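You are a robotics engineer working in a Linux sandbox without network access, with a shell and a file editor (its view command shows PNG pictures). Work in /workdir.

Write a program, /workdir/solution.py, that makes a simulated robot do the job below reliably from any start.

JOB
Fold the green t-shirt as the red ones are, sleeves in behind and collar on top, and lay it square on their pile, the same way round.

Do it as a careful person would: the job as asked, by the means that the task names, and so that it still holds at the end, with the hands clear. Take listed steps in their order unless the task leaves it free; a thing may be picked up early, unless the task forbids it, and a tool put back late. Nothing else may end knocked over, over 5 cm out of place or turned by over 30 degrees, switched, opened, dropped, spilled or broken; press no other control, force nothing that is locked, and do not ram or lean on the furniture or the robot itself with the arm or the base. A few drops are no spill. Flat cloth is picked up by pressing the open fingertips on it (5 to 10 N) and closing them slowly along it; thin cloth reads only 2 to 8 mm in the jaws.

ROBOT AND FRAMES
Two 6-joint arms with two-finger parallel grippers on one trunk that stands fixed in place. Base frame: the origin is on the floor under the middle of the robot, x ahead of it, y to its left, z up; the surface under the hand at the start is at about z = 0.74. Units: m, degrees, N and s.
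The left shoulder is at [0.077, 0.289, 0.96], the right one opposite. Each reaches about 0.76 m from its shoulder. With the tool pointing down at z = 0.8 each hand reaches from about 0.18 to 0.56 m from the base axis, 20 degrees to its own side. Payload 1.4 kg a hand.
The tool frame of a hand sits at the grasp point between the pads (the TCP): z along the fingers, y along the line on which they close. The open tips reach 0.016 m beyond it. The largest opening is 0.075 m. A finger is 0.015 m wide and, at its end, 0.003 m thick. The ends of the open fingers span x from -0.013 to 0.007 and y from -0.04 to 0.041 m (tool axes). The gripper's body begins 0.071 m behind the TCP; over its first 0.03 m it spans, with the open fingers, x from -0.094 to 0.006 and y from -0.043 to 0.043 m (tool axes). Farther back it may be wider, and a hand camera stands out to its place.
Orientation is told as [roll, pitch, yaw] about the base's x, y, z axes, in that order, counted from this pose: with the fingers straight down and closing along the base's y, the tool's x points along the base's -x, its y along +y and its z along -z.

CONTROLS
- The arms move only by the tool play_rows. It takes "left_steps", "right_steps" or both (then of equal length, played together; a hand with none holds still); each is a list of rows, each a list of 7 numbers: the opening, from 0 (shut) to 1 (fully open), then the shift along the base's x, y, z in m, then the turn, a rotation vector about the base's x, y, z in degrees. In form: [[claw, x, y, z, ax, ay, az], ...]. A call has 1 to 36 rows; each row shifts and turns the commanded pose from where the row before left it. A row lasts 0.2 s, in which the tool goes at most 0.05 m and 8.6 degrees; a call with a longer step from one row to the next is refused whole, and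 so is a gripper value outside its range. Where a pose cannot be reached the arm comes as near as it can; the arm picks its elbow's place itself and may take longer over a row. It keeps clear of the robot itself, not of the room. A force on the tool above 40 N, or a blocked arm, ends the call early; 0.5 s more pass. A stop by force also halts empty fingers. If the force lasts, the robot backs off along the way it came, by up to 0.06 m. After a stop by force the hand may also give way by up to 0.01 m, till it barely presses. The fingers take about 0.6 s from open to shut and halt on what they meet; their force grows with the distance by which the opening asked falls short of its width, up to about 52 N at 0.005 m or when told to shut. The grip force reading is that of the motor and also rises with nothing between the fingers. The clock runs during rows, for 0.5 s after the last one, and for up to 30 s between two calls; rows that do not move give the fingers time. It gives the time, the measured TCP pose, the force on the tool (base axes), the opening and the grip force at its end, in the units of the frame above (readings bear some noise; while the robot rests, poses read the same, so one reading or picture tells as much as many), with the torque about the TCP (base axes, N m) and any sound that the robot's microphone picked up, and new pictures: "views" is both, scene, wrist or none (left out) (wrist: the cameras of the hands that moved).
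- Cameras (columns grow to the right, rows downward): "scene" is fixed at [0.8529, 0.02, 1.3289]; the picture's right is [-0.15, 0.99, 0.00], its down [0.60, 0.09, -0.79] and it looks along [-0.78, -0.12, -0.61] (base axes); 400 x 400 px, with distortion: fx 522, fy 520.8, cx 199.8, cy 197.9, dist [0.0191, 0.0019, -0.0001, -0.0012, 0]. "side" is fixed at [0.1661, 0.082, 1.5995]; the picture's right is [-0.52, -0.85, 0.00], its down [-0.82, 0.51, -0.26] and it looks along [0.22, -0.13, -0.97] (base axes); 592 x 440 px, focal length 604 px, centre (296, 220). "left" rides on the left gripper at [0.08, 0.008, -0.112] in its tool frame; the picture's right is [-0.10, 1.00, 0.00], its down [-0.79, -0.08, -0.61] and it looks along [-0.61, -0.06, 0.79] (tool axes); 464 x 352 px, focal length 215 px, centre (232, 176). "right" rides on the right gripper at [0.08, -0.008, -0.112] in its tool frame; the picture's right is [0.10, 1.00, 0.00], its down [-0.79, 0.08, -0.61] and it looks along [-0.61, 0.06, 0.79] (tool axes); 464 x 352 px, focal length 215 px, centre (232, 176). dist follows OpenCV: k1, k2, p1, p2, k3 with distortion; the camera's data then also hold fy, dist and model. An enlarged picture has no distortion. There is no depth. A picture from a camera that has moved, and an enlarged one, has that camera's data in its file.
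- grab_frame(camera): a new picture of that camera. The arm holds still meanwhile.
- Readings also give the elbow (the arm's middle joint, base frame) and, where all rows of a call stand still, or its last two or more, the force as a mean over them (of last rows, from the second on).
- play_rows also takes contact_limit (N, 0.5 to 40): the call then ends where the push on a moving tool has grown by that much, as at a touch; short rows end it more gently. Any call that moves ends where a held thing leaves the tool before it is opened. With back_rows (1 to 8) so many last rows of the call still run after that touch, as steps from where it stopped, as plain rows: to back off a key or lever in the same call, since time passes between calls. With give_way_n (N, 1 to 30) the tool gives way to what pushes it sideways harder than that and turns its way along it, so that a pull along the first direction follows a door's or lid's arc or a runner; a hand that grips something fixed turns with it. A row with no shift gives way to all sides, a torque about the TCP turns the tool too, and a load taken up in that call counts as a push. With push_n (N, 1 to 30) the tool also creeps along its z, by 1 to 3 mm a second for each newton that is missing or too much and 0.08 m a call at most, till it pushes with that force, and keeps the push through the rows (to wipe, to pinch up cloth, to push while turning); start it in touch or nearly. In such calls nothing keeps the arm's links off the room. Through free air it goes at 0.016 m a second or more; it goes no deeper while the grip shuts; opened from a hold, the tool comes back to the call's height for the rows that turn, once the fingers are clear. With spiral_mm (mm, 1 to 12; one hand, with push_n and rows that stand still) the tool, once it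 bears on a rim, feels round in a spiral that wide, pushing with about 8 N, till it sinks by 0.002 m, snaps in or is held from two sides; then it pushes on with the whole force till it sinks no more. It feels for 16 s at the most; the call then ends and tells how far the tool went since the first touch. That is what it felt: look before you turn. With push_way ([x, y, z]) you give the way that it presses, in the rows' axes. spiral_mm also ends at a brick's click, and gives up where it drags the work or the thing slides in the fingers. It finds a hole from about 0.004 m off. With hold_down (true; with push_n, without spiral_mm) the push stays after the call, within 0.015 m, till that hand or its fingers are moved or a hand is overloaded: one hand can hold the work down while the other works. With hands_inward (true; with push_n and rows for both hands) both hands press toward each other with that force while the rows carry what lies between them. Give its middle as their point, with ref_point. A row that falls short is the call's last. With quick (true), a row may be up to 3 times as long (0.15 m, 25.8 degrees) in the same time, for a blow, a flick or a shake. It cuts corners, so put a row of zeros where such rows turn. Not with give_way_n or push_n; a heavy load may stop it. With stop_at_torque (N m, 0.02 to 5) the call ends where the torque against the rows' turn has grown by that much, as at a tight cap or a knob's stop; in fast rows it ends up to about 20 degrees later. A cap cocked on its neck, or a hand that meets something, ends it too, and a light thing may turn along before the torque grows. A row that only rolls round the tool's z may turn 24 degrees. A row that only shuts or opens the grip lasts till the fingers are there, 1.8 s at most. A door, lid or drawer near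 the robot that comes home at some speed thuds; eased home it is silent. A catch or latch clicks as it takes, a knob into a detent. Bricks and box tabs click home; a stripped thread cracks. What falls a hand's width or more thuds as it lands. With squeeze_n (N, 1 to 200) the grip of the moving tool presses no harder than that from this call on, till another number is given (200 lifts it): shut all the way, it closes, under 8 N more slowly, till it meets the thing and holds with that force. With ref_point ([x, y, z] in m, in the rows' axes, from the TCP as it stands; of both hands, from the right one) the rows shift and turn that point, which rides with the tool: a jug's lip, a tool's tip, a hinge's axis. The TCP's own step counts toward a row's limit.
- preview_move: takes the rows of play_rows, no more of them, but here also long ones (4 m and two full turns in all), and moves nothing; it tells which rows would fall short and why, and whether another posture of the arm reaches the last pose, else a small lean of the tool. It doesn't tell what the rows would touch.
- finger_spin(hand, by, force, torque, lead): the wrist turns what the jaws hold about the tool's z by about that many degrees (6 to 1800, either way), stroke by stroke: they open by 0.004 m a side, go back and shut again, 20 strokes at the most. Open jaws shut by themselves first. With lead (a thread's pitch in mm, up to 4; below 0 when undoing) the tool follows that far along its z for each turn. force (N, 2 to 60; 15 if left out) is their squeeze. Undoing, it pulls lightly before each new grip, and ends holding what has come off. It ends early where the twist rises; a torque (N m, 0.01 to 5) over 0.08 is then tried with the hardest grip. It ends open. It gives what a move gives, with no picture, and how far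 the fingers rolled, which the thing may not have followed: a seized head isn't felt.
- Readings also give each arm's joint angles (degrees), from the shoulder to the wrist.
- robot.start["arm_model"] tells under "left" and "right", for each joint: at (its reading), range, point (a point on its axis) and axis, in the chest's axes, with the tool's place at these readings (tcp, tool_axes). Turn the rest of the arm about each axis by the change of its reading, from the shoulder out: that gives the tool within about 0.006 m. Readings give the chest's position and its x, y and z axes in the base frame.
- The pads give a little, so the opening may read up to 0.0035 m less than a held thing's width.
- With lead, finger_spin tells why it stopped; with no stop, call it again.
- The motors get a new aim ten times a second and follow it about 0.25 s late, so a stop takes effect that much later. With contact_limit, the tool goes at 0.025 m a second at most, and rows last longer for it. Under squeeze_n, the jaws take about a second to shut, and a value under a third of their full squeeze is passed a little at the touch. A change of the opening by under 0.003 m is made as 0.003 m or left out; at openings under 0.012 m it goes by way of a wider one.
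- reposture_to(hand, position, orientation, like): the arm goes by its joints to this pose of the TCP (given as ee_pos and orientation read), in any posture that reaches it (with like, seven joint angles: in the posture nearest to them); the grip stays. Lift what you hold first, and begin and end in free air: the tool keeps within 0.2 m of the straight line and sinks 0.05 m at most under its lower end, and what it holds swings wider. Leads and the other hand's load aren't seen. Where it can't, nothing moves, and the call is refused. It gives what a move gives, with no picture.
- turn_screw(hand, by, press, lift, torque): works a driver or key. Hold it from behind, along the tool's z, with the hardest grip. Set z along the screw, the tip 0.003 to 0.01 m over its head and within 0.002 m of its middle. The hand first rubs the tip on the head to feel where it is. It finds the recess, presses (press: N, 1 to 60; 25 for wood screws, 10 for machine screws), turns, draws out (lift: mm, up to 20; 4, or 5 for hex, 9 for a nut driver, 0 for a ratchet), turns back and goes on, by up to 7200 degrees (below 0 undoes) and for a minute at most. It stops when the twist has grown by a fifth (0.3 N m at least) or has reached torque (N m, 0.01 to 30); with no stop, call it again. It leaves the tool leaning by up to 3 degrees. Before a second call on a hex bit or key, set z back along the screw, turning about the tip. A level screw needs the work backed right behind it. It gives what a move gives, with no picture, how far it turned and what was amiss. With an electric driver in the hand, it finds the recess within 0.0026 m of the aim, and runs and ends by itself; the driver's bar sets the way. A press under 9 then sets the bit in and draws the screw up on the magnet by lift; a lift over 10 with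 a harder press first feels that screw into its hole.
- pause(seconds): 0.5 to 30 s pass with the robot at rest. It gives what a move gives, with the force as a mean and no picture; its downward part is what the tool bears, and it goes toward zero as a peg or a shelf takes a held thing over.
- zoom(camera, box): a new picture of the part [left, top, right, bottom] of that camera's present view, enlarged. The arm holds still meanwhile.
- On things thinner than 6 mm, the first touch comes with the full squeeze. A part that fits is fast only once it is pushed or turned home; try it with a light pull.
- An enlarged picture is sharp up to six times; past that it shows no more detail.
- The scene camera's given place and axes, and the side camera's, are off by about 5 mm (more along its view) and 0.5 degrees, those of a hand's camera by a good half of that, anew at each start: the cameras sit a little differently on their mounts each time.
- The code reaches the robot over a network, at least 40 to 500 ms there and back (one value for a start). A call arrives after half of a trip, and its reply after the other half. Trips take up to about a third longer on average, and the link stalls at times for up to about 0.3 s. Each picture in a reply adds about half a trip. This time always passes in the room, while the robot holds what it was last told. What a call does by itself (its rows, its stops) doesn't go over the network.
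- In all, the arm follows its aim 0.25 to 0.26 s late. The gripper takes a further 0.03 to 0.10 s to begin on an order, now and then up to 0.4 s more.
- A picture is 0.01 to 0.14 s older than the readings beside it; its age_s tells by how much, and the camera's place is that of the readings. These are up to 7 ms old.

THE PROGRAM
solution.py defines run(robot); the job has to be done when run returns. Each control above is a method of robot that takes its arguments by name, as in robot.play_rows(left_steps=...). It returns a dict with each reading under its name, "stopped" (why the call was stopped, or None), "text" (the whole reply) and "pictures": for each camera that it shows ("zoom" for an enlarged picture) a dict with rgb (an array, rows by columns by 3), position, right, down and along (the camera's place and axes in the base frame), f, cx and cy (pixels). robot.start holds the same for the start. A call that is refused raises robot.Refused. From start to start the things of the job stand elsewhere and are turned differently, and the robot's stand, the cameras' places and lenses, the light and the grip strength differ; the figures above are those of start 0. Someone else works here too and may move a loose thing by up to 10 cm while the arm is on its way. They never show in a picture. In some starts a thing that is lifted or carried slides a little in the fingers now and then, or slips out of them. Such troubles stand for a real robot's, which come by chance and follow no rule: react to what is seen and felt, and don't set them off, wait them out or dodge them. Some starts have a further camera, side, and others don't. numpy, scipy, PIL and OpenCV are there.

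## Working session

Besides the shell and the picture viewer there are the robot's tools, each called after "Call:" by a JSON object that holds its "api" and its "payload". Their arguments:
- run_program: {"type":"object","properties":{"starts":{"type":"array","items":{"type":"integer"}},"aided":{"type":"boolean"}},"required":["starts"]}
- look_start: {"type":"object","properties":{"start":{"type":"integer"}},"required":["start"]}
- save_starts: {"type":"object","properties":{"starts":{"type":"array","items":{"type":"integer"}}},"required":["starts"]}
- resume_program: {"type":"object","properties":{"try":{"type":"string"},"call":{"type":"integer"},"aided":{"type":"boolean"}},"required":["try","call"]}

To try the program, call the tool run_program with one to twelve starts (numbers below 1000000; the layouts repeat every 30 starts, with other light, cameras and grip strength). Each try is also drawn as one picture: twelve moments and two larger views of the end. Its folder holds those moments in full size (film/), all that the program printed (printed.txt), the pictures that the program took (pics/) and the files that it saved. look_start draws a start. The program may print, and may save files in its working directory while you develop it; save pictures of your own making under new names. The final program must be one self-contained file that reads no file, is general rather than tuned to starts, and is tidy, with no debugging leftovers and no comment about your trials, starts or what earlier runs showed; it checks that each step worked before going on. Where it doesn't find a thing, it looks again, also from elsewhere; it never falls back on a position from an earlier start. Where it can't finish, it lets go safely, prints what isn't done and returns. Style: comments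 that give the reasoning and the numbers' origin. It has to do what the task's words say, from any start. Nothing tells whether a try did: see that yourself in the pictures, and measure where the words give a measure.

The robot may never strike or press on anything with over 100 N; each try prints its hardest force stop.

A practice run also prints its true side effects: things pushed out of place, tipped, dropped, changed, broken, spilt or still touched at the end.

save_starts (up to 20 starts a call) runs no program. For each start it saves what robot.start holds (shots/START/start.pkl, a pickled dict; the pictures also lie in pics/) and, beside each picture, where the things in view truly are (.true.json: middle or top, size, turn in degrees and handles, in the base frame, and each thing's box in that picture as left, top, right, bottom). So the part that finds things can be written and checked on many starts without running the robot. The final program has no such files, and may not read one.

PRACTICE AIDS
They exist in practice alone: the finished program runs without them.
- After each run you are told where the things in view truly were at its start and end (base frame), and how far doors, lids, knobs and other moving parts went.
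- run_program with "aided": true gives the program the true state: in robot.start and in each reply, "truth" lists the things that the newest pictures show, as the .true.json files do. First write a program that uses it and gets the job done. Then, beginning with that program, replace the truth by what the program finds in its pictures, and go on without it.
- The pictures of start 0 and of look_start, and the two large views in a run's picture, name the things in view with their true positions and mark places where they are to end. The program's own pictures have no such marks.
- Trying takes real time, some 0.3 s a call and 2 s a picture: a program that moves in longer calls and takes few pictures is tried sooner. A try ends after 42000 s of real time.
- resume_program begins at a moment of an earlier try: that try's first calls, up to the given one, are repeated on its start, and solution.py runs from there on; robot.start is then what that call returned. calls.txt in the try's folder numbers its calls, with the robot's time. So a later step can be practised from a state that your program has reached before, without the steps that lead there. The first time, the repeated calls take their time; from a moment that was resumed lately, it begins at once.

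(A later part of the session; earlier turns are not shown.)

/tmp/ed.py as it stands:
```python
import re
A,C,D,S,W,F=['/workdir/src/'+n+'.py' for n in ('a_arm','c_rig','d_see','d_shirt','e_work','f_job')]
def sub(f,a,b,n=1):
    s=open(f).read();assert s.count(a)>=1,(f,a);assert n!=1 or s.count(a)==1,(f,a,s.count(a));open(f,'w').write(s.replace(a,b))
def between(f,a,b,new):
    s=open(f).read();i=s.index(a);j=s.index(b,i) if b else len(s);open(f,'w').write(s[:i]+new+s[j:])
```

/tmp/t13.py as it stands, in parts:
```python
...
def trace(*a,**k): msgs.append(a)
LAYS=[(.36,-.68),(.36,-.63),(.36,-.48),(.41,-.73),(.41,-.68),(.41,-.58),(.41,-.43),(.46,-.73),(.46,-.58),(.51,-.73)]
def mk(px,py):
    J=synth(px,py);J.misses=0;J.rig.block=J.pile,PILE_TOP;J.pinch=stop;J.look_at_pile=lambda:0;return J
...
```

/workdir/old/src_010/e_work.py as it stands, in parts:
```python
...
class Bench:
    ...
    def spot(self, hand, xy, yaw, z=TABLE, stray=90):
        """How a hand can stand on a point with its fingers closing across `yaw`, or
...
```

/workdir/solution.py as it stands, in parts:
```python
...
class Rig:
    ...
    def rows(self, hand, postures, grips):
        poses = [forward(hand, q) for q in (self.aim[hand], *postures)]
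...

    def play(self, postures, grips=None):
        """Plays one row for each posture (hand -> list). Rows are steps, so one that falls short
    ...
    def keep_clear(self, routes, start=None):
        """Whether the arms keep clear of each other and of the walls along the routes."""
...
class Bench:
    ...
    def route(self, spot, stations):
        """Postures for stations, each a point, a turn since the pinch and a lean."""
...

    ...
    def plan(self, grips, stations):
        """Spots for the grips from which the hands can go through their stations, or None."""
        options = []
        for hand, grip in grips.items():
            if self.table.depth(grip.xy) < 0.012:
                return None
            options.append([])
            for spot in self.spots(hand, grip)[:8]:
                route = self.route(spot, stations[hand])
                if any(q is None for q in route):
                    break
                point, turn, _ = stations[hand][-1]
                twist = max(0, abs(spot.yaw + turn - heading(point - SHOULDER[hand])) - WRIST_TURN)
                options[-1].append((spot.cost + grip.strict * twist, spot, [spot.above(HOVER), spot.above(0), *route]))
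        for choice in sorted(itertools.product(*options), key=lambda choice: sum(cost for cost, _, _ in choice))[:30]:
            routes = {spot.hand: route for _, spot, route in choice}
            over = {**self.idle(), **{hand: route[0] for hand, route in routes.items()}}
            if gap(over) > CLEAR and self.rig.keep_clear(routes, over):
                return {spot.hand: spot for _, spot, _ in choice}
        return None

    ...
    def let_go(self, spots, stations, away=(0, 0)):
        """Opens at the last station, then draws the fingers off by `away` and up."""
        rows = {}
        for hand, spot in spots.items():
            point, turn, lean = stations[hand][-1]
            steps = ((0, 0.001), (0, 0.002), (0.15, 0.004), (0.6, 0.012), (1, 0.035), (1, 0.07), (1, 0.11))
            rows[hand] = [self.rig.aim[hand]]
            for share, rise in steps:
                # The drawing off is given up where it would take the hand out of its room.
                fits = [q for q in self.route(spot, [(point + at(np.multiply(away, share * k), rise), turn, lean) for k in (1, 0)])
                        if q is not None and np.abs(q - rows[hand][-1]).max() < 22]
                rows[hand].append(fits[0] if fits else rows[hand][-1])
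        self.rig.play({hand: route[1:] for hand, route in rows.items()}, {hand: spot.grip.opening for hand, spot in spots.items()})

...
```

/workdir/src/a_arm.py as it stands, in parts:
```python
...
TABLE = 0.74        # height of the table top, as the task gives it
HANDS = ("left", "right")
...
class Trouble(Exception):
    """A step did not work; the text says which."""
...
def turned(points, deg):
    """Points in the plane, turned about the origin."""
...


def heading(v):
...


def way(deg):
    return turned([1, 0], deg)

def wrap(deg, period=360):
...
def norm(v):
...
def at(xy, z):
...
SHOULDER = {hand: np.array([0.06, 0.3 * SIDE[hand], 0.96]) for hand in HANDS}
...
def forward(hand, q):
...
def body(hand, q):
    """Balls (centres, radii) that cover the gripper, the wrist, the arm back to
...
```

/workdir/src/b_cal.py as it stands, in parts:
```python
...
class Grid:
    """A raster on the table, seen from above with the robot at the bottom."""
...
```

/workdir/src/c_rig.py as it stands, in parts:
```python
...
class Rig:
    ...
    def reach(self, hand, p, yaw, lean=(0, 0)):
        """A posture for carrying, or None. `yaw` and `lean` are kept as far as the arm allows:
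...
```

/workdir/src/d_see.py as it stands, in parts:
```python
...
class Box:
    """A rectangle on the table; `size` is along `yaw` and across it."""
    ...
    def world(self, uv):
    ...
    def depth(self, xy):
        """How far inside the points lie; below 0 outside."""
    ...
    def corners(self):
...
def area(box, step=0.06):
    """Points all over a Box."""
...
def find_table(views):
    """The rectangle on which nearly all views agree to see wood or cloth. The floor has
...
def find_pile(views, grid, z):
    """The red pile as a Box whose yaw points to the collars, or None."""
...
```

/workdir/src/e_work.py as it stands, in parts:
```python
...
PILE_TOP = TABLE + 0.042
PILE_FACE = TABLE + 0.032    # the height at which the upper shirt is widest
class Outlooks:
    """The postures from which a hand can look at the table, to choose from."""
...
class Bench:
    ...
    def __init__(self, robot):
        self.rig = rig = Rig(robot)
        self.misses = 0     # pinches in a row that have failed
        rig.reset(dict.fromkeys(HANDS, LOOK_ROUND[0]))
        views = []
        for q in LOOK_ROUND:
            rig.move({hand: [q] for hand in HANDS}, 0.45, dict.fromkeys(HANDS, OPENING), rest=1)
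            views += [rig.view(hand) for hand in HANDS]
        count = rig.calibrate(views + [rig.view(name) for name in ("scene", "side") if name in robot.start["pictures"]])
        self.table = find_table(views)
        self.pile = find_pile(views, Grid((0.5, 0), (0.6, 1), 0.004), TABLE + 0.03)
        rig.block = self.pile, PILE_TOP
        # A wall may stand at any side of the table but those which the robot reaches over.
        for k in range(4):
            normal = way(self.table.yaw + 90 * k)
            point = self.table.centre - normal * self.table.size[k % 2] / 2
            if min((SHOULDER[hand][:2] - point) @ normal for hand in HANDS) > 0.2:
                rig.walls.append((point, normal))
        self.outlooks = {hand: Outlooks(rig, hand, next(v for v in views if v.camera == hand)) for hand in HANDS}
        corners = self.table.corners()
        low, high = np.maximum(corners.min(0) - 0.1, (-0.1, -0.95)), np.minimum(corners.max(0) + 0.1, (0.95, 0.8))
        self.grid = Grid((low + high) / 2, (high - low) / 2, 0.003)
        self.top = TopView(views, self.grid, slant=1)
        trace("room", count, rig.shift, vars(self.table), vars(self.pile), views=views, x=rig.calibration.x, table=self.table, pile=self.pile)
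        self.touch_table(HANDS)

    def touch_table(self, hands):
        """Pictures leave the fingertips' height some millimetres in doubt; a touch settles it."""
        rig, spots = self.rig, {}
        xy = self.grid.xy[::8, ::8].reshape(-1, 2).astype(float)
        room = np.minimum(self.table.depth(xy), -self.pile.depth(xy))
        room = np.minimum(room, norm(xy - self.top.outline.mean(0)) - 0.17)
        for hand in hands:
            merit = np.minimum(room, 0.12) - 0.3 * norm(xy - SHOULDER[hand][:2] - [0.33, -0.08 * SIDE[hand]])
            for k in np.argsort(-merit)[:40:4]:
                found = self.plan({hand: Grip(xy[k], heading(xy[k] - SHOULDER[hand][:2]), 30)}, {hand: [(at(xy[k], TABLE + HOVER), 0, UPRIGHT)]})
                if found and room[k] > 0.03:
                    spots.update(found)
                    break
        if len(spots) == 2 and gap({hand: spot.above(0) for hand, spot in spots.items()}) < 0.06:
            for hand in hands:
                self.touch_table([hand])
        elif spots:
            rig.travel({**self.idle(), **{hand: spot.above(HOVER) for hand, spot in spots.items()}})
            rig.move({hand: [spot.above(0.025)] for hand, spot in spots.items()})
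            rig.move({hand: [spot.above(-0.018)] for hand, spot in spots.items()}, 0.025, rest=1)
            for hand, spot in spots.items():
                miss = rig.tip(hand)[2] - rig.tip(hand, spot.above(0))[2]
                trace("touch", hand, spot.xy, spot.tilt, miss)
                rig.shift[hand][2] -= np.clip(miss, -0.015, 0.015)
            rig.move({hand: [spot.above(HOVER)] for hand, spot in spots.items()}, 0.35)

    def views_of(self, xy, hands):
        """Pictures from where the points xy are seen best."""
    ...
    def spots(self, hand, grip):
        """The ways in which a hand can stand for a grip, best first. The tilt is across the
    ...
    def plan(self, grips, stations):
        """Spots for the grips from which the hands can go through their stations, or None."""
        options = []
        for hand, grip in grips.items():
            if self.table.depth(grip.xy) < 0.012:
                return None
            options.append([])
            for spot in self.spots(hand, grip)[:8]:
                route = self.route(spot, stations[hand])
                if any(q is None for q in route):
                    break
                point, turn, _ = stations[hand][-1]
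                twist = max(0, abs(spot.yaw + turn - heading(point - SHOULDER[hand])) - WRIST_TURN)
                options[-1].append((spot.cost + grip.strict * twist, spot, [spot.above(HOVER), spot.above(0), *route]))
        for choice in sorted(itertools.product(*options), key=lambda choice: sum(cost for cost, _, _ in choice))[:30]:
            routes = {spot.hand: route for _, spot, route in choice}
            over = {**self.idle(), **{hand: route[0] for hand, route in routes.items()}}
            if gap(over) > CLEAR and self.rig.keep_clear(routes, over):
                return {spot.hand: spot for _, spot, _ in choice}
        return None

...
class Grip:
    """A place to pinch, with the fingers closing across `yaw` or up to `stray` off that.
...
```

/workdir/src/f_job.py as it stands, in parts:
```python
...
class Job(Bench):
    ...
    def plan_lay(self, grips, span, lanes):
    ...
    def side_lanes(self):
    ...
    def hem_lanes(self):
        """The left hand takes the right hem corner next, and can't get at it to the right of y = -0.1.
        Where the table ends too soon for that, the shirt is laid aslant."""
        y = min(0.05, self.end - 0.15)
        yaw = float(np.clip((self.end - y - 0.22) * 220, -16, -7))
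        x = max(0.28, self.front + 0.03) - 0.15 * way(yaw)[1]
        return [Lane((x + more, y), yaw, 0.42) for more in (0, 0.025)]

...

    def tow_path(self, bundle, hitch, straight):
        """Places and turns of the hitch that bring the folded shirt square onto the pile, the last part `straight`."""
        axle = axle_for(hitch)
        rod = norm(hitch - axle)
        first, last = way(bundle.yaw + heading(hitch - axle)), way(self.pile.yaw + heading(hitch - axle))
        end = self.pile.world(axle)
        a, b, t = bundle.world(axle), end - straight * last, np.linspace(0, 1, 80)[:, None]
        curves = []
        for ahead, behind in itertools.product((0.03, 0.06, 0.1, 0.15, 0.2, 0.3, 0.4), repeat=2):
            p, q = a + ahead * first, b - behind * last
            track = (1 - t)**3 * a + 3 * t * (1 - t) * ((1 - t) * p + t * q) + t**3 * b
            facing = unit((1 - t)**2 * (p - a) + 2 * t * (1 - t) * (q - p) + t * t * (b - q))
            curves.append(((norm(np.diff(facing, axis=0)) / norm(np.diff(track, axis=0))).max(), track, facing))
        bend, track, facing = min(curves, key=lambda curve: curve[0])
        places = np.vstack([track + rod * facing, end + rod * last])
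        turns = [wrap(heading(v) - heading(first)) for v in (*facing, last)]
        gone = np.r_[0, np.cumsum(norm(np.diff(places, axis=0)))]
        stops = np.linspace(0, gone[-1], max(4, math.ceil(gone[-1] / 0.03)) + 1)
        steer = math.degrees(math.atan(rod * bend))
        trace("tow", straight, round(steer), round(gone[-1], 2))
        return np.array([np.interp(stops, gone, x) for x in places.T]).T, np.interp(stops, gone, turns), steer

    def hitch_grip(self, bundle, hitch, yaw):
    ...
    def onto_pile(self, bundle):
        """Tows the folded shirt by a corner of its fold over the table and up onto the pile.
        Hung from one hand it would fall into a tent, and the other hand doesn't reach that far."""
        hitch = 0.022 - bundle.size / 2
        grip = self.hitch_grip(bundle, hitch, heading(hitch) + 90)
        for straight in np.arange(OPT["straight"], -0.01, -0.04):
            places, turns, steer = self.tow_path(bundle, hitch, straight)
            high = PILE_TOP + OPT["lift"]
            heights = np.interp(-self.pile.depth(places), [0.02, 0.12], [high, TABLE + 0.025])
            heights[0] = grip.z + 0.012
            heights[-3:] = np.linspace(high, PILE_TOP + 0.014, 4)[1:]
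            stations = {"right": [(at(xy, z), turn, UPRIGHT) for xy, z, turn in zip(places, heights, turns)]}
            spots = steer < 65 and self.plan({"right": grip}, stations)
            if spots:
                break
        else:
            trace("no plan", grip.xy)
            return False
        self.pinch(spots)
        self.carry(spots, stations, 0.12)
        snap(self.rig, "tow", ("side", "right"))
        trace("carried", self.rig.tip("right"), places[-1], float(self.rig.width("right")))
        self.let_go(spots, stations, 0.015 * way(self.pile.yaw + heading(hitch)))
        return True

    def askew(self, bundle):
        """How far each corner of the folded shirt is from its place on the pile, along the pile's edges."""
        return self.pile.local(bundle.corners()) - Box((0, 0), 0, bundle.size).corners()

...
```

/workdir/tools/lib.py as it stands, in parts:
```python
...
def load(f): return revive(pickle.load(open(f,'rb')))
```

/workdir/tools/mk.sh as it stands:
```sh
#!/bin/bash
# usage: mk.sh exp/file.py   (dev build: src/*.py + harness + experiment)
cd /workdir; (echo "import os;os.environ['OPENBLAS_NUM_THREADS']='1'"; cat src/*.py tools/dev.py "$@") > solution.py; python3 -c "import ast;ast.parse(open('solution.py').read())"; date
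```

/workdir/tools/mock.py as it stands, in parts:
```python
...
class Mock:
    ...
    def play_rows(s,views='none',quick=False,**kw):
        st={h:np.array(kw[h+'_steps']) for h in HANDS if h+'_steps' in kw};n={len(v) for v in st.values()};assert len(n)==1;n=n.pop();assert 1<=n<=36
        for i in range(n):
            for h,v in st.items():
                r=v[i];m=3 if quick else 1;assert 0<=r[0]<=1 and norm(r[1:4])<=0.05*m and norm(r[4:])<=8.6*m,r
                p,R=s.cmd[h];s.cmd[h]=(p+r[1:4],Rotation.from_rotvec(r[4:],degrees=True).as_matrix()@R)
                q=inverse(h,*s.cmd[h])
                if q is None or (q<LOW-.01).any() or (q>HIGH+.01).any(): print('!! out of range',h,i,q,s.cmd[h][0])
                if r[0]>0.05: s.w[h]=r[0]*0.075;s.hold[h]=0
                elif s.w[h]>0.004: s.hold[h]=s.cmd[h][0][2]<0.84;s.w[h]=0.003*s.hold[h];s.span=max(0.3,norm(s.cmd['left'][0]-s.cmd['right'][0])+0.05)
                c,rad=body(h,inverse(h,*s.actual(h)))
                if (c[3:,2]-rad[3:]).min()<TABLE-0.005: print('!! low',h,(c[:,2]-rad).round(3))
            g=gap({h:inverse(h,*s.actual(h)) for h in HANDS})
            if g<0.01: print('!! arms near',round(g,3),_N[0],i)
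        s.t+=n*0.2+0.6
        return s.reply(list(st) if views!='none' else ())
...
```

```bash
cd /workdir; cat > /tmp/t15.py <<'E'
exec(open('/tmp/t13.py').read().split("if __name__=='__main__':\n for")[0])
for px,py in LAYS:
    J=mk(px,py);lane=J.hem_lanes()[0];out=f'{px} {py} mid {J.middle:.2f} E {lane.centre} psi {lane.yaw:.0f}'
    x=max(.27,J.front)+.26
    for T in (-8,0,8):
        c=[np.array([x,J.middle])+turned([0,s*.135],T) for s in (1,-1)]
        sp,ln=J.plan_lay({'left':Grip(c[0],T+90),'right':Grip(c[1],T+90)},.275,J.hem_lanes())
        out+=f' hem:{"%d/%d"%(sp["left"].yaw-T,sp["right"].yaw-T) if sp else "NO"}'
    for T in (0,6,13):
      for edge in (0,1):
        b=Box(lane.world([-.015,0]),lane.yaw,(0,0))
        hem=b.world([.011,-.141]);tip=hem+turned([.31,-.045],lane.yaw+T)
        sp,ln=J.plan_lay({'left':Grip(hem,heading(tip-hem) if edge else lane.yaw+45),'right':Grip(tip,lane.yaw+110)},.325,J.side_lanes())
        out+=f' s{edge}:{"%d/%d"%(sp["left"].yaw,sp["left"].tilt) if sp else "NO"}'
    print(out)
E
python3 /tmp/t15.py; for l in 0 2; do V=3 python3 tools/mock.py $l; grep -E "# (after_|TROUBLE|MISS|no plan|lies|nudge|tow)|Error" /tmp/mock/log.txt | cut -c1-110 | tr '\n' ';' | sed 's/   #//g' | cut -c1-600; echo; done
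```

```text
0.36 -0.68 mid -0.03 E [0.303 0.05 ] psi -9 hem:-90/89 hem:-90/90 hem:-90/90 s0:36/0 s1:12/0 s0:36/0 s1:NO s0:NO s1:NO
0.36 -0.63 mid 0.00 E [0.298 0.05 ] psi -7 hem:-90/89 hem:-90/90 hem:-89/90 s0:38/0 s1:14/0 s0:38/0 s1:NO s0:NO s1:NO
0.36 -0.48 mid 0.00 E [0.298 0.05 ] psi -7 hem:-90/89 hem:-90/90 hem:-89/90 s0:38/0 s1:14/0 s0:38/0 s1:NO s0:NO s1:NO
0.41 -0.73 mid -0.08 E [0.32 0.03] psi -15 hem:-90/90 hem:-90/90 hem:-90/90 s0:29/0 s1:-23/0 s0:29/0 s1:27/0 s0:44/0 s1:NO
0.41 -0.68 mid -0.03 E [0.303 0.05 ] psi -9 hem:-90/89 hem:-90/90 hem:-90/90 s0:36/0 s1:12/0 s0:36/0 s1:NO s0:NO s1:NO
0.41 -0.58 mid 0.00 E [0.298 0.05 ] psi -7 hem:-90/89 hem:-90/90 hem:-89/90 s0:38/0 s1:14/0 s0:38/0 s1:NO s0:NO s1:NO
0.41 -0.43 mid 0.03 E [0.298 0.05 ] psi -7 hem:-90/90 hem:-90/90 hem:-89/90 s0:38/0 s1:14/0 s0:38/0 s1:NO s0:NO s1:NO
0.46 -0.73 mid -0.08 E [0.32 0.03] psi -15 hem:-90/90 hem:-90/90 hem:-90/90 s0:29/0 s1:-23/0 s0:29/0 s1:27/0 s0:44/0 s1:NO
0.46 -0.58 mid 0.00 E [0.298 0.05 ] psi -7 hem:-90/89 hem:-90/90 hem:-89/90 s0:38/0 s1:14/0 s0:38/0 s1:NO s0:NO s1:NO
0.51 -0.73 mid -0.08 E [0.37 0.03] psi -15 hem:-75/90 hem:-90/90 hem:-90/75 s0:29/0 s1:6/0 s0:29/0 s1:NO s0:44/0 s1:NO
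time 208.99999999999994 calls 166 cpu 7.486348216
 after_start 2 0.0326; after_spread 2 0.0991; after_hem 2 0.1403; after_side 2 0.14; after_over 2 0.1071; after_strip 2 0.0735; no plan {'left': array([ 0.288, -0.163]), 'right': array([ 0.437, -0.163])}; after_half 2 0.0381; tow 0.24 66 1.16; tow 0.19999999999999998 63 1.09; tow 0.15999999999999998 60 0.97; after_pile; lies [-0.004  0.024] 8.7 [0.198 0.16 ] 0.04; nudge [ 0.044 -0.062] [-0.004 -0.033] expect [-0.001 -0.002] 1.1; after_nudge; lies [-0.004  0.008] 1.5 [0.197 0.16 ] 0.011; nudge [ 0.043 -0.062] [-0.    -0.008] expect [-0.002  0.001] 0.2; after_nudge; lies [-0.004  0.008] 1.5 [0.1

time 227.79999999999995 calls 182 cpu 9.180783718
 after_start 2 0.0328; after_spread 2 0.0996; after_hem 2 0.1404; after_side 2 0.1402; after_over 4 0.107; after_strip 2 0.0727; no plan {'left': array([ 0.33, -0.27]), 'right': array([ 0.478, -0.268])}; after_half 2 0.039; tow 0.24 57 1.26; tow 0.19999999999999998 54 1.21; tow 0.15999999999999998 51 1.15; tow 0.11999999999999997 48 1.1; tow 0.07999999999999996 45 1.06; tow 0.03999999999999995 42 1.01; tow -5.551115123125783e-17 38 0.97; no plan [ 0.465 -0.075]; after_spread 2 0.0996; after_hem 2 0.1404;
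```

```bash
cd /workdir; python3 - <<'E'
exec(open('/tmp/ed.py').read())
sub(W,'for spot in self.spots(hand, grip)[:8]:','for spot in self.spots(hand, grip)[:14]:')
sub(W,'for cost, _, _ in choice))[:30]:','for cost, _, _ in choice))[:80]:')
sub(F,'y = min(0.05, self.end - 0.15)','y = min(0.07, self.end - 0.15)')
E
python3 /tmp/t15.py; grep -E "# (room|pile|box)" /tmp/mock/log.txt | cut -c1-330; cat > /tmp/t16.py <<'E'
exec(open('/tmp/t13.py').read().split("if __name__=='__main__':\n for")[0])
J=mk(.51,-.73)
for wall in (-.94,-.93,-.92,-.91):
  J.rig.walls[0]=(np.array([0,wall]),np.array([0,1.]))
  b=Box((.40,.015),88,(.22,.18));hitch=.022-b.size/2;grip=J.hitch_grip(b,hitch,heading(hitch)+90)
  for st in (0,.04,.08):
    places,turns,_=J.tow_path(b,hitch,st)
    for sp in J.spots('right',grip)[:1]:
        print(wall,st,round(sp.yaw),sp.tilt,''.join('.' if J.rig.reach('right',at(p,.824),sp.yaw+t) is not None else 'X' for p,t in zip(places,turns)),places[-1],turns[-1].round(),max(norm(places-SHOULDER['right'][:2])).round(3))
        q=J.rig.reach('right',at(places[-1],.80),sp.yaw+turns[-1])
        if q is not None: c,r=body('right',q);print('    ',q.round(),(c[:,1]-r-wall).round(3))
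E
python3 /tmp/t16.py
```

```text
0.36 -0.68 mid -0.03 E [0.314 0.07 ] psi -13 hem:-90/89 hem:-90/90 hem:-90/90 s0:31/0 s1:-21/0 s0:31/0 s1:29/0 s0:46/0 s1:36/0
0.36 -0.63 mid 0.00 E [0.298 0.07 ] psi -7 hem:-90/89 hem:-90/90 hem:-89/90 s0:38/0 s1:29/0 s0:38/0 s1:35/0 s0:NO s1:NO
0.36 -0.48 mid 0.00 E [0.298 0.07 ] psi -7 hem:-90/89 hem:-90/90 hem:-89/90 s0:38/0 s1:29/0 s0:38/0 s1:35/0 s0:NO s1:NO
0.41 -0.73 mid -0.08 E [0.32 0.03] psi -15 hem:-90/90 hem:-90/90 hem:-90/90 s0:29/0 s1:-23/0 s0:29/0 s1:27/0 s0:44/0 s1:34/0
0.41 -0.68 mid -0.03 E [0.314 0.07 ] psi -13 hem:-90/89 hem:-90/90 hem:-90/90 s0:31/0 s1:-21/0 s0:31/0 s1:29/0 s0:46/0 s1:36/0
0.41 -0.58 mid 0.00 E [0.298 0.07 ] psi -7 hem:-90/89 hem:-90/90 hem:-89/90 s0:38/0 s1:29/0 s0:38/0 s1:35/0 s0:NO s1:NO
0.41 -0.43 mid 0.03 E [0.298 0.07 ] psi -7 hem:-90/90 hem:-90/90 hem:-89/90 s0:38/0 s1:29/0 s0:38/0 s1:35/0 s0:NO s1:NO
0.46 -0.73 mid -0.08 E [0.32 0.03] psi -15 hem:-90/90 hem:-90/90 hem:-90/90 s0:29/0 s1:-23/0 s0:29/0 s1:27/0 s0:44/0 s1:34/0
0.46 -0.58 mid 0.00 E [0.298 0.07 ] psi -7 hem:-90/89 hem:-90/90 hem:-89/90 s0:38/0 s1:29/0 s0:38/0 s1:35/0 s0:NO s1:NO
0.51 -0.73 mid -0.08 E [0.37 0.03] psi -15 hem:-75/90 hem:-90/90 hem:-90/75 s0:29/0 s1:6/0 s0:29/0 s1:27/0 s0:44/0 s1:49/0
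   # room 1000 {'left': array([0., 0., 0.]), 'right': array([0., 0., 0.])} {'centre': array([ 0.692, -0.308]), 'yaw': 0, 'size': array([0.8  , 0.984])} {'centre': array([ 0.496, -0.702]), 'yaw': 0.0, 'size': array([0.204, 0.167])}
   # box [ 0.404 -0.087] -90.1 [0.415 0.174] out 0.005 in 0.015
   # box [0.405 0.015] 87.3 [0.218 0.174] out 0.002 in 0.002
   # pile {'centre': array([ 0.508, -0.713]), 'yaw': 0.0, 'size': array([0.216, 0.182])}
-0.94 0 36 0 .................................. [ 0.422 -0.798] -88.0 0.722
     [-54.  69.  37.  42.  90.  -2.] [0.122 0.169 0.127 0.111 0.19  0.135 0.144 0.089 0.23  0.13  0.162 0.213 0.264 0.315 0.365 0.415 0.465 0.514 0.564 0.117]
-0.94 0.04 36 0 ................................... [ 0.422 -0.798] -88.0 0.744
     [-54.  69.  37.  42.  90.  -2.] [0.122 0.169 0.127 0.111 0.19  0.135 0.144 0.089 0.23  0.13  0.162 0.213 0.264 0.315 0.365 0.415 0.465 0.514 0.564 0.117]
-0.94 0.08 36 0 ........................XX........... [ 0.422 -0.798] -88.0 0.773
     [-54.  69.  37.  42.  90.  -2.] [0.122 0.169 0.127 0.111 0.19  0.135 0.144 0.089 0.23  0.13  0.162 0.213 0.264 0.315 0.365 0.415 0.465 0.514 0.564 0.117]
-0.93 0 36 0 .................................. [ 0.422 -0.798] -88.0 0.722
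     [-54.  69.  37.  42.  90.  -2.] [0.112 0.159 0.117 0.101 0.18  0.125 0.134 0.079 0.22  0.12  0.152 0.203 0.254 0.305 0.355 0.405 0.455 0.504 0.554 0.107]
-0.93 0.04 36 0 ................................... [ 0.422 -0.798] -88.0 0.744
     [-54.  69.  37.  42.  90.  -2.] [0.112 0.159 0.117 0.101 0.18  0.125 0.134 0.079 0.22  0.12  0.152 0.203 0.254 0.305 0.355 0.405 0.455 0.504 0.554 0.107]
-0.93 0.08 36 0 ........................XX........... [ 0.422 -0.798] -88.0 0.773
     [-54.  69.  37.  42.  90.  -2.] [0.112 0.159 0.117 0.101 0.18  0.125 0.134 0.079 0.22  0.12  0.152 0.203 0.254 0.305 0.355 0.405 0.455 0.504 0.554 0.107]
-0.92 0 36 0 .................................. [ 0.422 -0.798] -88.0 0.722
     [-54.  69.  37.  42.  90.  -2.] [0.102 0.149 0.107 0.091 0.17  0.115 0.124 0.069 0.21  0.11  0.142 0.193 0.244 0.295 0.345 0.395 0.445 0.494 0.544 0.097]
-0.92 0.04 36 0 ................................... [ 0.422 -0.798] -88.0 0.744
     [-54.  69.  37.  42.  90.  -2.] [0.102 0.149 0.107 0.091 0.17  0.115 0.124 0.069 0.21  0.11  0.142 0.193 0.244 0.295 0.345 0.395 0.445 0.494 0.544 0.097]
-0.92 0.08 36 0 ........................XX........... [ 0.422 -0.798] -88.0 0.773
     [-54.  69.  37.  42.  90.  -2.] [0.102 0.149 0.107 0.091 0.17  0.115 0.124 0.069 0.21  0.11  0.142 0.193 0.244 0.295 0.345 0.395 0.445 0.494 0.544 0.097]
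-0.91 0 36 0 .................................. [ 0.422 -0.798] -88.0 0.722
     [-54.  69.  37.  42.  90.  -2.] [0.092 0.139 0.097 0.081 0.16  0.105 0.114 0.059 0.2   0.1   0.132 0.183 0.234 0.285 0.335 0.385 0.435 0.484 0.534 0.087]
-0.91 0.04 36 0 ................................... [ 0.422 -0.798] -88.0 0.744
     [-54.  69.  37.  42.  90.  -2.] [0.092 0.139 0.097 0.081 0.16  0.105 0.114 0.059 0.2   0.1   0.132 0.183 0.234 0.285 0.335 0.385 0.435 0.484 0.534 0.087]
-0.91 0.08 36 0 ........................XX........... [ 0.422 -0.798] -88.0 0.773
     [-54.  69.  37.  42.  90.  -2.] [0.092 0.139 0.097 0.081 0.16  0.105 0.114 0.059 0.2   0.1   0.132 0.183 0.234 0.285 0.335 0.385 0.435 0.484 0.534 0.087]
```

```bash
cd /workdir; python3 - <<'E'
exec(open('/workdir/tools/lib.py').read())
for f in sorted(glob.glob('/workdir/runs/01[2358]_start*/tr_*_room.pkl')):
    d=load(f);t,p=d['table'],d['pile'];c=t.corners()
    if p.centre[1]<-.6 or '018' in f: print(f.split('/')[3],'pile',p.centre,round(p.yaw),'table yaw',t.yaw,'x',c[:,0].min().round(3),c[:,0].max().round(3),'y',c[:,1].min().round(3),c[:,1].max().round(3),'wall-pile',(c[:,1].min()-p.centre[1]).round(3))
E
grep -E "# (tow|no plan|pile|box)" runs/018_start4/log.txt | cut -c1-200
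```

```text
012_start14 pile [ 0.45  -0.682] 0 table yaw 0 x 0.236 1.036 y -0.84 0.224 wall-pile -0.158
012_start27 pile [ 0.45  -0.723] 0 table yaw 0 x 0.236 1.02 y -0.816 0.176 wall-pile -0.093
012_start28 pile [ 0.41 -0.68] 0 table yaw 0 x 0.196 0.988 y -0.84 0.232 wall-pile -0.16
015_start2 pile [ 0.534 -0.693] -39 table yaw 0 x 0.292 1.092 y -0.768 0.184 wall-pile -0.075
015_start4 pile [ 0.352 -0.678] 0 table yaw 0 x 0.14 0.94 y -0.768 0.232 wall-pile -0.09
015_start6 pile [ 0.356 -0.68 ] 0 table yaw 0 x 0.148 0.94 y -0.832 0.232 wall-pile -0.152
015_start8 pile [ 0.405 -0.678] 2 table yaw 0 x 0.188 0.98 y -0.816 0.232 wall-pile -0.138
018_start0 pile [ 0.406 -0.43 ] 0 table yaw 0 x 0.188 0.988 y -0.64 0.48 wall-pile -0.21
018_start1 pile [ 0.356 -0.481] 0 table yaw 0 x 0.14 0.94 y -0.696 0.432 wall-pile -0.215
018_start12 pile [ 0.406 -0.422] 0 table yaw 0 x 0.188 1.004 y -0.64 0.488 wall-pile -0.218
018_start13 pile [ 0.41 -0.58] 0 table yaw 0 x 0.196 0.988 y -0.776 0.336 wall-pile -0.196
018_start15 pile [ 0.404 -0.428] 0 table yaw 0 x 0.188 0.988 y -0.64 0.48 wall-pile -0.212
018_start21 pile [ 0.413 -0.43 ] 2 table yaw 1 x 0.188 1.007 y -0.645 0.489 wall-pile -0.215
018_start24 pile [ 0.414 -0.428] 0 table yaw 1 x 0.188 1.007 y -0.645 0.489 wall-pile -0.217
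018_start3 pile [ 0.41  -0.426] 0 table yaw 0 x 0.196 1.052 y -0.64 0.488 wall-pile -0.214
018_start4 pile [ 0.352 -0.678] 0 table yaw 0 x 0.14 0.94 y -0.76 0.232 wall-pile -0.082
018_start5 pile [ 0.358 -0.578] 0 table yaw 0 x 0.148 0.94 y -0.784 0.328 wall-pile -0.206
018_start8 pile [ 0.404 -0.677] 2 table yaw 0 x 0.188 0.988 y -0.816 0.232 wall-pile -0.139
018_start9 pile [ 0.359 -0.479] 2 table yaw 0 x 0.148 0.932 y -0.68 0.432 wall-pile -0.201
   # box [ 0.353 -0.037] -90.1 [0.419 0.18 ] out 0.015 in 0.016
   # box [0.355 0.135] -93.0 [0.243 0.187] out 0.01 in 0.02
   # pile {'centre': array([ 0.353, -0.678]), 'yaw': 1.1457648277282715, 'size': array([0.213, 0.181])}
   # tow 0.16 36 1.09
   # tow 0.12 33 1.06
   # tow 0.07999999999999999 31 1.02
   # tow 0.03999999999999998 29 1.0
   # tow -2.7755575615628914e-17 26 0.97
   # no plan [0.414 0.04 ]
```

```bash
cd /workdir; python3 - <<'E'
exec(open('/tmp/ed.py').read())
between(W,'        self.table = find_table(views)','        corners = self.table.corners()','''        self.size_up(views)
        # The look round keeps close to the robot, and may miss the table's end beyond the pile.
        self.outlooks = {hand: Outlooks(rig, hand, next(v for v in views if v.camera == hand)) for hand in HANDS}
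        beyond = Box(self.pile.centre, 0, (0.45, 0.55)) if self.pile else Box(self.table.centre, self.table.yaw, self.table.size + 0.3)
        views += self.views_of(area(beyond, 0.08), HANDS)
        self.size_up(views)
        if self.pile is None:
            raise Trouble("the pile of red shirts is nowhere to be seen")
''')
sub(W,'''    def touch_table(self, hands):''','''    def size_up(self, views):
        rig = self.rig
        self.table = find_table(views)
        self.pile = find_pile(views, Grid((0.5, 0), (0.6, 1), 0.004), PILE_FACE)
        rig.block, rig.walls = self.pile and (self.pile, PILE_TOP), []
        # A wall may stand at any side of the table but those which the robot reaches over.
        for k in range(4):
            normal = way(self.table.yaw + 90 * k)
            point = self.table.centre - normal * self.table.size[k % 2] / 2
            if min((SHOULDER[hand][:2] - point) @ normal for hand in HANDS) > 0.2:
                rig.walls.append((point, normal))

    def touch_table(self, hands):''')
E
tools/mk.sh exp/e12.py; for l in 0 2 27 9; do V=$((l%7)) python3 tools/mock.py $l; grep -E "# (room|after_|TROUBLE|MISS|no plan|lies|nudge|tow)|Error" /tmp/mock/log.txt | sed "s/room.*0.])} {'centre\(.*\) {'centre/room \1/" | cut -c1-130 | tr '\n' ';' | sed 's/   #//g' | cut -c1-1000; echo; done
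```

```text
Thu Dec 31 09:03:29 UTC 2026
time 213.59999999999997 calls 169 cpu 9.847610876
 room ': array([ 0.596, -0.08 ]), 'yaw': 0, 'size': array([0.8 , 1.12])}': array([ 0.406, -0.428]), 'yaw': 0.0, 'size': array(; after_start 2 0.0326; after_spread 2 0.099; after_hem 2 0.1398; after_side 2 0.1405; after_over 2 0.1064; after_strip 2 0.0729; after_half 2 0.039; tow 0.24 66 1.16; tow 0.19999999999999998 64 1.1; tow 0.15999999999999998 60 0.97; after_pile; lies [-0.004  0.024] 8.7 [0.198 0.16 ] 0.04; nudge [ 0.044 -0.062] [-0.004 -0.033] expect [-0.001 -0.002] 1.1; after_nudge; lies [-0.004  0.008] 1.5 [0.197 0.16 ] 0.011; nudge [ 0.043 -0.062] [-0.    -0.008] expect [-0.002  0.001] 0.2; after_nudge; lies [-0.004  0.008] 1.5 [0.197 0.16 ] 0.011; nudge [ 0.043 -0.062] [-0.    -0.008] expect [-0.002  0.001] 0.2; after_nudge; lies [-0.004  0.008] 1.5 [0.197 0.16 ] 0.011;

time 226.39999999999995 calls 183 cpu 11.69288787
 room ': array([ 0.692, -0.376]), 'yaw': 0, 'size': array([0.8 , 1.12])}': array([ 0.502, -0.712]), 'yaw': 0.0, 'size': array(; after_start 2 0.0328; after_spread 2 0.0996; after_hem 2 0.1401; after_side 2 0.1402; after_over 4 0.107; after_strip 2 0.0727; after_half 2 0.039; tow 0.24 57 1.26; tow 0.19999999999999998 54 1.2; tow 0.15999999999999998 51 1.15; tow 0.11999999999999997 48 1.1; tow 0.07999999999999996 45 1.05; tow 0.03999999999999995 42 1.01; tow -5.551115123125783e-17 38 0.97; no plan [ 0.465 -0.075]; after_spread 2 0.0996; after_hem 2 0.1401;

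time 183.99999999999991 calls 151 cpu 9.296495169
 room ': array([ 0.644, -0.376]), 'yaw': 0, 'size': array([0.8 , 1.12])}': array([ 0.454, -0.71 ]), 'yaw': 0.0, 'size': array(; after_start 2 0.0327; after_spread 2 0.0991; after_hem 2 0.1404; after_side 2 0.1404; after_over 2 0.1062; after_strip 2 0.0728; after_half 2 0.0392; tow 0.24 56 1.25; tow 0.19999999999999998 53 1.2; tow 0.15999999999999998 50 1.15; tow 0.11999999999999997 47 1.1; tow 0.07999999999999996 44 1.05; tow 0.03999999999999995 41 1.01; after_pile; lies [-0.     0.031] 9.2 [0.199 0.162] 0.048;

!! arms near 0.009 129 6
time 190.4 calls 155 cpu 7.981261352
 room ': array([ 0.544, -0.128]), 'yaw': 0, 'size': array([0.792, 1.12 ])}': array([ 0.354, -0.472]), 'yaw': 0.0, 'size': arra; after_start 2 0.0329; after_spread 2 0.0992; after_hem 2 0.1396; after_side 2 0.1402; after_over 2 0.1073; after_strip 2 0.0733; after_half 2 0.0386; tow 0.24 63 1.06; after_pile; lies [0.001 0.02 ] 9.4 [0.197 0.16 ] 0.037; nudge [ 0.044 -0.062] [-0.012 -0.029] expect [-0.002 -0.001] 0.1; after_nudge; lies [-0.004  0.007] 0.4 [0.197 0.161] 0.008;
```

```bash
cd /workdir; grep -B2 -A4 "^129 " /tmp/mock/log.txt | cut -c1-200; cat > /tmp/t16.py <<'E'
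exec(open('/tmp/t13.py').read().split("if __name__=='__main__':\n for")[0])
J=mk(.508,-.713);J.rig.walls[0]=(np.array([0,-.936]),np.array([0,1.]))
b=Box((.405,.015),87.3,(.22,.174));hitch=.022-b.size/2;grip=J.hitch_grip(b,hitch,heading(hitch)+90)
for st in (0,.04):
    places,turns,_=J.tow_path(b,hitch,st)
    high=PILE_TOP+.042;heights = np.interp(-J.pile.depth(places), [0.02, 0.12], [high, TABLE + 0.025])
    for sp in J.spots('right',grip)[:2]:
        qs=[J.rig.reach('right',at(p,z),sp.yaw+t) for p,t,z in zip(places,turns,heights)]
        print(st,round(sp.yaw),sp.tilt,''.join('.' if q is not None else 'X' for q in qs))
    for p,t,z,q in list(zip(places,turns,heights,qs))[8::2]: print(p,round(t),round(z,3),None if q is None else (q.round(),round(math.degrees(math.acos(-forward('right',q)[1][2,2])))))
E
python3 /tmp/t16.py
```

```text
   # folded {'left': (array([0.291, 0.14 , 0.765]), array([0.289, 0.138]), 0.003), 'right': (array([0.439, 0.132, 0.765]), array([0.437, 0.14 ]), 0.003)}
128 [0.0|7] grab_frame
129 [0.0|7] grab_frame
130 [150.8|7] play_rows l7:[0.291 0.183 0.885] F[0, 0, 0] w0.03375 r7:[0.437 0.151 0.887] F[0, 0, 0] w0.03375
131 [152.6|7] play_rows l6:[0.341 0.033 1.194] F[0, 0, 0] w0.03 r6:[ 0.414 -0.204  1.078] F[0, 0, 0] w0.03
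132 [0.0|7] grab_frame
133 [0.0|7] grab_frame
0 34 0 ..................................
0 19 0 ..................................
[ 0.621 -0.248] 7 0.765 (array([  7.,  71.,  37.,  53.,  90., -19.]), 19)
[ 0.652 -0.298] 5 0.765 (array([  2.,  71.,  37.,  46.,  91., -22.]), 25)
[ 0.678 -0.351] 2 0.765 (array([ -3.,  73.,  36.,  40.,  91., -24.]), 31)
[ 0.7   -0.405] -1 0.765 (array([ -7.,  74.,  37.,  30.,  91., -26.]), 39)
[ 0.715 -0.462] -5 0.765 (array([-12.,  77.,  35.,  24.,  91., -26.]), 45)
[ 0.721 -0.52 ] -11 0.775 (array([-17.,  78.,  34.,  18.,  91., -25.]), 51)
[ 0.716 -0.578] -18 0.778 (array([-21.,  79.,  35.,  11.,  91., -23.]), 56)
[ 0.695 -0.633] -27 0.79 (array([-26.,  78.,  35.,   9.,  91., -18.]), 58)
[ 0.661 -0.68 ] -38 0.811 (array([-31.,  76.,  33.,  15.,  91., -12.]), 56)
[ 0.615 -0.716] -50 0.824 (array([-37.,  72.,  35.,  22.,  90.,  -5.]), 52)
[ 0.562 -0.742] -63 0.824 (array([-42.,  69.,  36.,  29.,  90.,   2.]), 46)
[ 0.506 -0.759] -74 0.824 (array([-47.,  68.,  35.,  38.,  90.,   9.]), 39)
[ 0.449 -0.772] -83 0.824 (array([-52.,  66.,  37.,  45.,  89.,  13.]), 32)
0.04 34 0 ....................XXXXXX.........
0.04 19 0 ....................XXX.XX.........
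[ 0.635 -0.242] 10 0.765 (array([  7.,  71.,  37.,  49.,  91., -21.]), 22)
[ 0.67 -0.29] 9 0.765 (array([  3.,  72.,  37.,  41.,  91., -25.]), 29)
[ 0.702 -0.34 ] 7 0.765 (array([ -2.,  75.,  34.,  34.,  91., -27.]), 37)
[ 0.729 -0.393] 4 0.765 (array([ -6.,  77.,  34.,  24.,  91., -29.]), 45)
[ 0.749 -0.449] -1 0.765 (array([-10.,  79.,  37.,  11.,  92., -29.]), 54)
[ 0.759 -0.508] -7 0.765 (array([-15.,  82.,  35.,   0.,  92., -28.]), 62)
[ 0.754 -0.567] -15 0.765 None
[ 0.731 -0.622] -26 0.769 None
[ 0.693 -0.667] -38 0.792 None
[ 0.643 -0.7  ] -52 0.821 (array([-34.,  73.,  36.,  15.,  90.,  -1.]), 56)
[ 0.588 -0.722] -65 0.824 (array([-39.,  70.,  37.,  26.,  90.,   7.]), 48)
[ 0.531 -0.738] -76 0.824 (array([-44.,  67.,  37.,  36.,  89.,  13.]), 40)
[ 0.473 -0.752] -85 0.824 (array([-49.,  65.,  38.,  44.,  89.,  17.]), 32)
[ 0.42  -0.778] -87 0.824 (array([-54.,  65.,  37.,  48.,  89.,  15.]), 29)
```

```bash
cd /workdir; python3 - <<'E'
exec(open('/tmp/ed.py').read())
between(F,'            curves.append(((norm(np.diff(facing','        turns = [wrap(','''            steer = math.degrees(math.atan(rod * (norm(np.diff(facing, axis=0)) / norm(np.diff(track, axis=0))).max()))
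            places = np.vstack([track + rod * facing, end + rod * last])
            # A gentle curve is best, unless it leads more than 0.66 m from the shoulder, where the hand lies flat.
            curves.append((steer + 400 * max(0, norm(places - SHOULDER["right"][:2]).max() - 0.66), places, facing))
        strain, places, facing = min(curves, key=lambda curve: curve[0])
''')
sub(F,'''        steer = math.degrees(math.atan(rod * bend))
        trace("tow", straight, round(steer), round(gone[-1], 2))''','''        trace("tow", round(straight, 2), round(strain), round(gone[-1], 2), norm(places - SHOULDER["right"][:2]).max().round(2))''')
sub(F,'np.interp(stops, gone, turns), steer','np.interp(stops, gone, turns), strain')
sub(F,'places, turns, steer = self','places, turns, strain = self')
sub(F,'spots = steer < 65 and','spots = strain < 64 + 20 * (straight < 0.02) and')
s=open(F).read();i=s.index('    def tow_path');j=s.index('    def askew');open(F,'w').write(s[:i]+s[i:j].replace('strain','effort')+s[j:])
E
python3 /tmp/t13.py | sed 's/mid.*) tow/tow/'; tools/mk.sh exp/e12.py;  V=2 python3 tools/mock.py 2; grep -E "# (no plan|lies|nudge|tow)|Error" /tmp/mock/log.txt | cut -c1-130 | tr '\n' ';' | sed 's/   #//g' | cut -c1-1000; sed -i "s/print('!! arms near',round(g,3),_N\[0\],i)/(a,ra),(b,rb)=(body(h,inverse(h,*s.actual(h))) for h in HANDS);G=norm(a[:,None]-b)-ra[:,None]-rb;print('!! arms near',round(g,3),_N[0],i,np.unravel_index(G.argmin(),G.shape))/" tools/mock.py; V=2 python3 tools/mock.py 9
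```

```text
0.36 -0.68 tow ('tow', (0.24), 63, (1.12), (0.69)) yaw 39
0.36 -0.63 tow ('tow', (0.24), 61, (1.11), (0.68)) yaw 39
0.36 -0.48 tow ('tow', (0.2), 59, (0.99), (0.66)) yaw 39
0.41 -0.73 tow ('tow', (0.12), 54, (1.02), (0.68)) yaw 39
0.41 -0.68 tow ('tow', (0.16), 58, (1.06), (0.68)) yaw 39
0.41 -0.58 tow ('tow', (0.16), 54, (1.02), (0.67)) yaw 39
0.41 -0.43 tow ('tow', (0.12), 56, (0.91), (0.64)) yaw 39
0.46 -0.73 tow ('tow', (0.04), 53, (1.01), (0.7)) yaw 39
0.46 -0.58 tow ('tow', (0.08), 49, (0.96), (0.65)) yaw 39
0.51 -0.73 tow ('tow', (-0.0), 60, (0.97), (0.72)) yaw 39
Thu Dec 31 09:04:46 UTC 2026
time 226.39999999999995 calls 183 cpu 8.585826209
 tow 0.24 136 1.21 0.85; tow 0.2 122 1.15 0.82; tow 0.16 108 1.1 0.8; tow 0.12 95 1.05 0.77; tow 0.08 83 1.01 0.75; tow 0.04 71 0.97 0.72; tow -0.0 60 0.97 0.71; no plan [ 0.465 -0.075];
!! arms near 0.009 129 6 (np.int64(6), np.int64(6))
time 190.0 calls 155 cpu 7.457450597
```

```bash
cd /workdir; python3 - <<'E'
exec(open('/tmp/ed.py').read())
sub(W,'''        self.rig.play({hand: route[1:] for hand, route in rows.items()}, {hand: spot.grip.opening for hand, spot in spots.items()})''',
'''        count = next((n for n in (7, 6) if self.rig.keep_clear({hand: route[1:n + 1] for hand, route in rows.items()})), 5)
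        self.rig.play({hand: route[1:count + 1] for hand, route in rows.items()}, {hand: spot.grip.opening for hand, spot in spots.items()})''')
E
tools/mk.sh exp/e12.py; V=2 python3 tools/mock.py 9; sed -i 's/^                if any(q is None for q in route):$/                if any(q is None for q in route):\n                    if len(route)>20: log("X",[(s[0].round(3),round(s[1])) for q,s in zip(route,stations[hand]) if q is None],spot.yaw)/' solution.py; V=2 python3 tools/mock.py 2; grep "^X" /tmp/mock/log.txt | cut -c1-500
```

```text
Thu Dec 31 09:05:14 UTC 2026
time 190.39999999999998 calls 155 cpu 8.563933428
time 226.39999999999995 calls 183 cpu 9.858279574
X [(array([ 0.692, -0.631,  0.79 ]), -28)] 33.87964020542071
```

```bash
cd /workdir; python3 - <<'E'
exec(open('/tmp/ed.py').read())
sub(F,'''            heights = np.interp(-self.pile.depth(places), [0.02, 0.12], [high, TABLE + 0.025])
''','''            # Far out the hand lies so flat that it has to go higher, for its camera's sake.
            heights = np.maximum(np.interp(-self.pile.depth(places), [0.02, 0.12], [high, TABLE + 0.025]),
                                 np.interp(norm(places - SHOULDER["right"][:2]), [0.63, 0.72], [TABLE, TABLE + 0.07]))
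''')
E
tools/mk.sh exp/e12.py; for l in 2 0 27; do V=$((l%7)) python3 tools/mock.py $l; grep -E "# (TROUBLE|MISS|no plan|lies|nudge|tow)|Error" /tmp/mock/log.txt | cut -c1-130 | tr '\n' ';' | sed 's/   #//g' | cut -c1-700; echo; done; for l in 10 16 25 20; do V=1 python3 tools/mock.py $l;  grep -E "# (after|TROUBLE|MISS|no plan|lies|nudge|tow)|Error" /tmp/mock/log.txt | cut -c1-30 | tr '\n' ';' | sed 's/   #//g' | cut -c1-500; echo; done
```

```text
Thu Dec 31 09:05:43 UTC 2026
time 238.99999999999974 calls 200 cpu 12.231880885
 tow 0.24 136 1.21 0.85; tow 0.2 122 1.15 0.82; tow 0.16 108 1.1 0.8; tow 0.12 95 1.05 0.77; tow 0.08 83 1.01 0.75; tow 0.04 71 0.97 0.72; tow -0.0 60 0.97 0.71; lies [-0.006  0.018] 9.1 [0.197 0.159] 0.035; nudge [0.043 0.061] [ 0.016 -0.004] expect [0.003 0.018] 3.0; MISS the cloth isn't where it was seen; lies [-0.006  0.018] 9.1 [0.197 0.159] 0.035; nudge [0.043 0.061] [ 0.016 -0.004] expect [0.003 0.018] 3.0; lies [-0.007  0.003] 1.3 [0.195 0.158] 0.009; nudge [0.042 0.061] [ 0.008 -0.   ] expect [-0.002  0.005] -1.3; MISS the cloth isn't where it was seen; lies [-0.007  0.003] 1.3 [0.195 0.158] 0.009; nudge [0.042 0.061] [ 0.008 -0.   ] expect [-0.002  0.005] -1.3; lies [-0.007  0.003]

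time 212.79999999999998 calls 169 cpu 10.076559805
 tow 0.24 88 1.03 0.69; tow 0.2 71 0.98 0.67; tow 0.16 65 0.92 0.63; tow 0.12 57 0.91 0.64; lies [-0.004  0.024] 8.7 [0.198 0.16 ] 0.04; nudge [ 0.044 -0.062] [-0.004 -0.033] expect [-0.001 -0.002] 1.1; lies [-0.004  0.008] 1.5 [0.197 0.16 ] 0.011; nudge [ 0.043 -0.062] [-0.    -0.008] expect [-0.002  0.001] 0.2; lies [-0.004  0.008] 1.5 [0.197 0.16 ] 0.011; nudge [ 0.043 -0.062] [-0.    -0.008] expect [-0.002  0.001] 0.2; lies [-0.004  0.008] 1.5 [0.197 0.16 ] 0.011;

time 183.5999999999999 calls 151 cpu 7.79724889
 tow 0.24 117 1.2 0.81; tow 0.2 103 1.15 0.78; tow 0.16 89 1.1 0.75; tow 0.12 77 1.05 0.73; tow 0.08 65 1.01 0.7; tow 0.04 54 0.97 0.68; lies [-0.     0.031] 9.2 [0.199 0.162] 0.048;

EXC Trouble("the arms are in each other's way")
time 31.999999999999996 calls 51 cpu 3.243144407

time 354.20000000000067 calls 264 cpu 16.513749244
 after_start 2 0.0329; after_spread 4 0.099; no plan {'left': array([0; after_spread 4 0.099; no plan {'left': array([0; after_spread 4 0.099; no plan {'left': array([0; after_spread 4 0.099; no plan {'left': array([0; after_spread 4 0.099; no plan {'left': array([0; after_spread 4 0.099; no plan {'left': array([0; after_spread 4 0.099; no plan {'left': array([0; after_spread 4 0.099; no plan {'left': array([0;

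time 339.6000000000002 calls 240 cpu 14.726180805
 after_start 2 0.033; after_spread 2 0.099; no plan {'left': array([0; after_spread 2 0.099; no plan {'left': array([0; after_spread 2 0.099; no plan {'left': array([0; after_spread 2 0.099; no plan {'left': array([0; after_spread 2 0.099; no plan {'left': array([0; after_spread 2 0.099; no plan {'left': array([0; after_spread 2 0.099; no plan {'left': array([0; after_spread 2 0.099; no plan {'left': array([0;

time 107.40000000000005 calls 114 cpu 8.499901438
 after_start 2 0.0326; TROUBLE the shirt lies ou; after_spread 2 0.0331; TROUBLE the shirt lies ou; after_spread 2 0.0331; TROUBLE the shirt lies ou; after_spread 2 0.0331; TROUBLE the shirt lies ou; after_spread 2 0.0331; TROUBLE the shirt lies ou; after_spread 2 0.0331; TROUBLE the shirt lies ou; after_spread 2 0.0331; TROUBLE the shirt lies ou; after_spread 2 0.0331; TROUBLE the shirt lies ou; after_spread 2 0.0331; TROUBLE the shirt lies ou;
```

```bash
cd /workdir; sed -i 's/^ORDER=.*/ORDER=[0,3,12,1,9,5,4,8,13,17,27,2]/' exp/e12.py; tools/mk.sh exp/e12.py
cp /tmp/ed.py tools/ed.py; V=0 python3 tools/mock.py 0
```

```text
time 212.79999999999998 calls 169 cpu 7.610467418
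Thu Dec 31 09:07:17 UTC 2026
```

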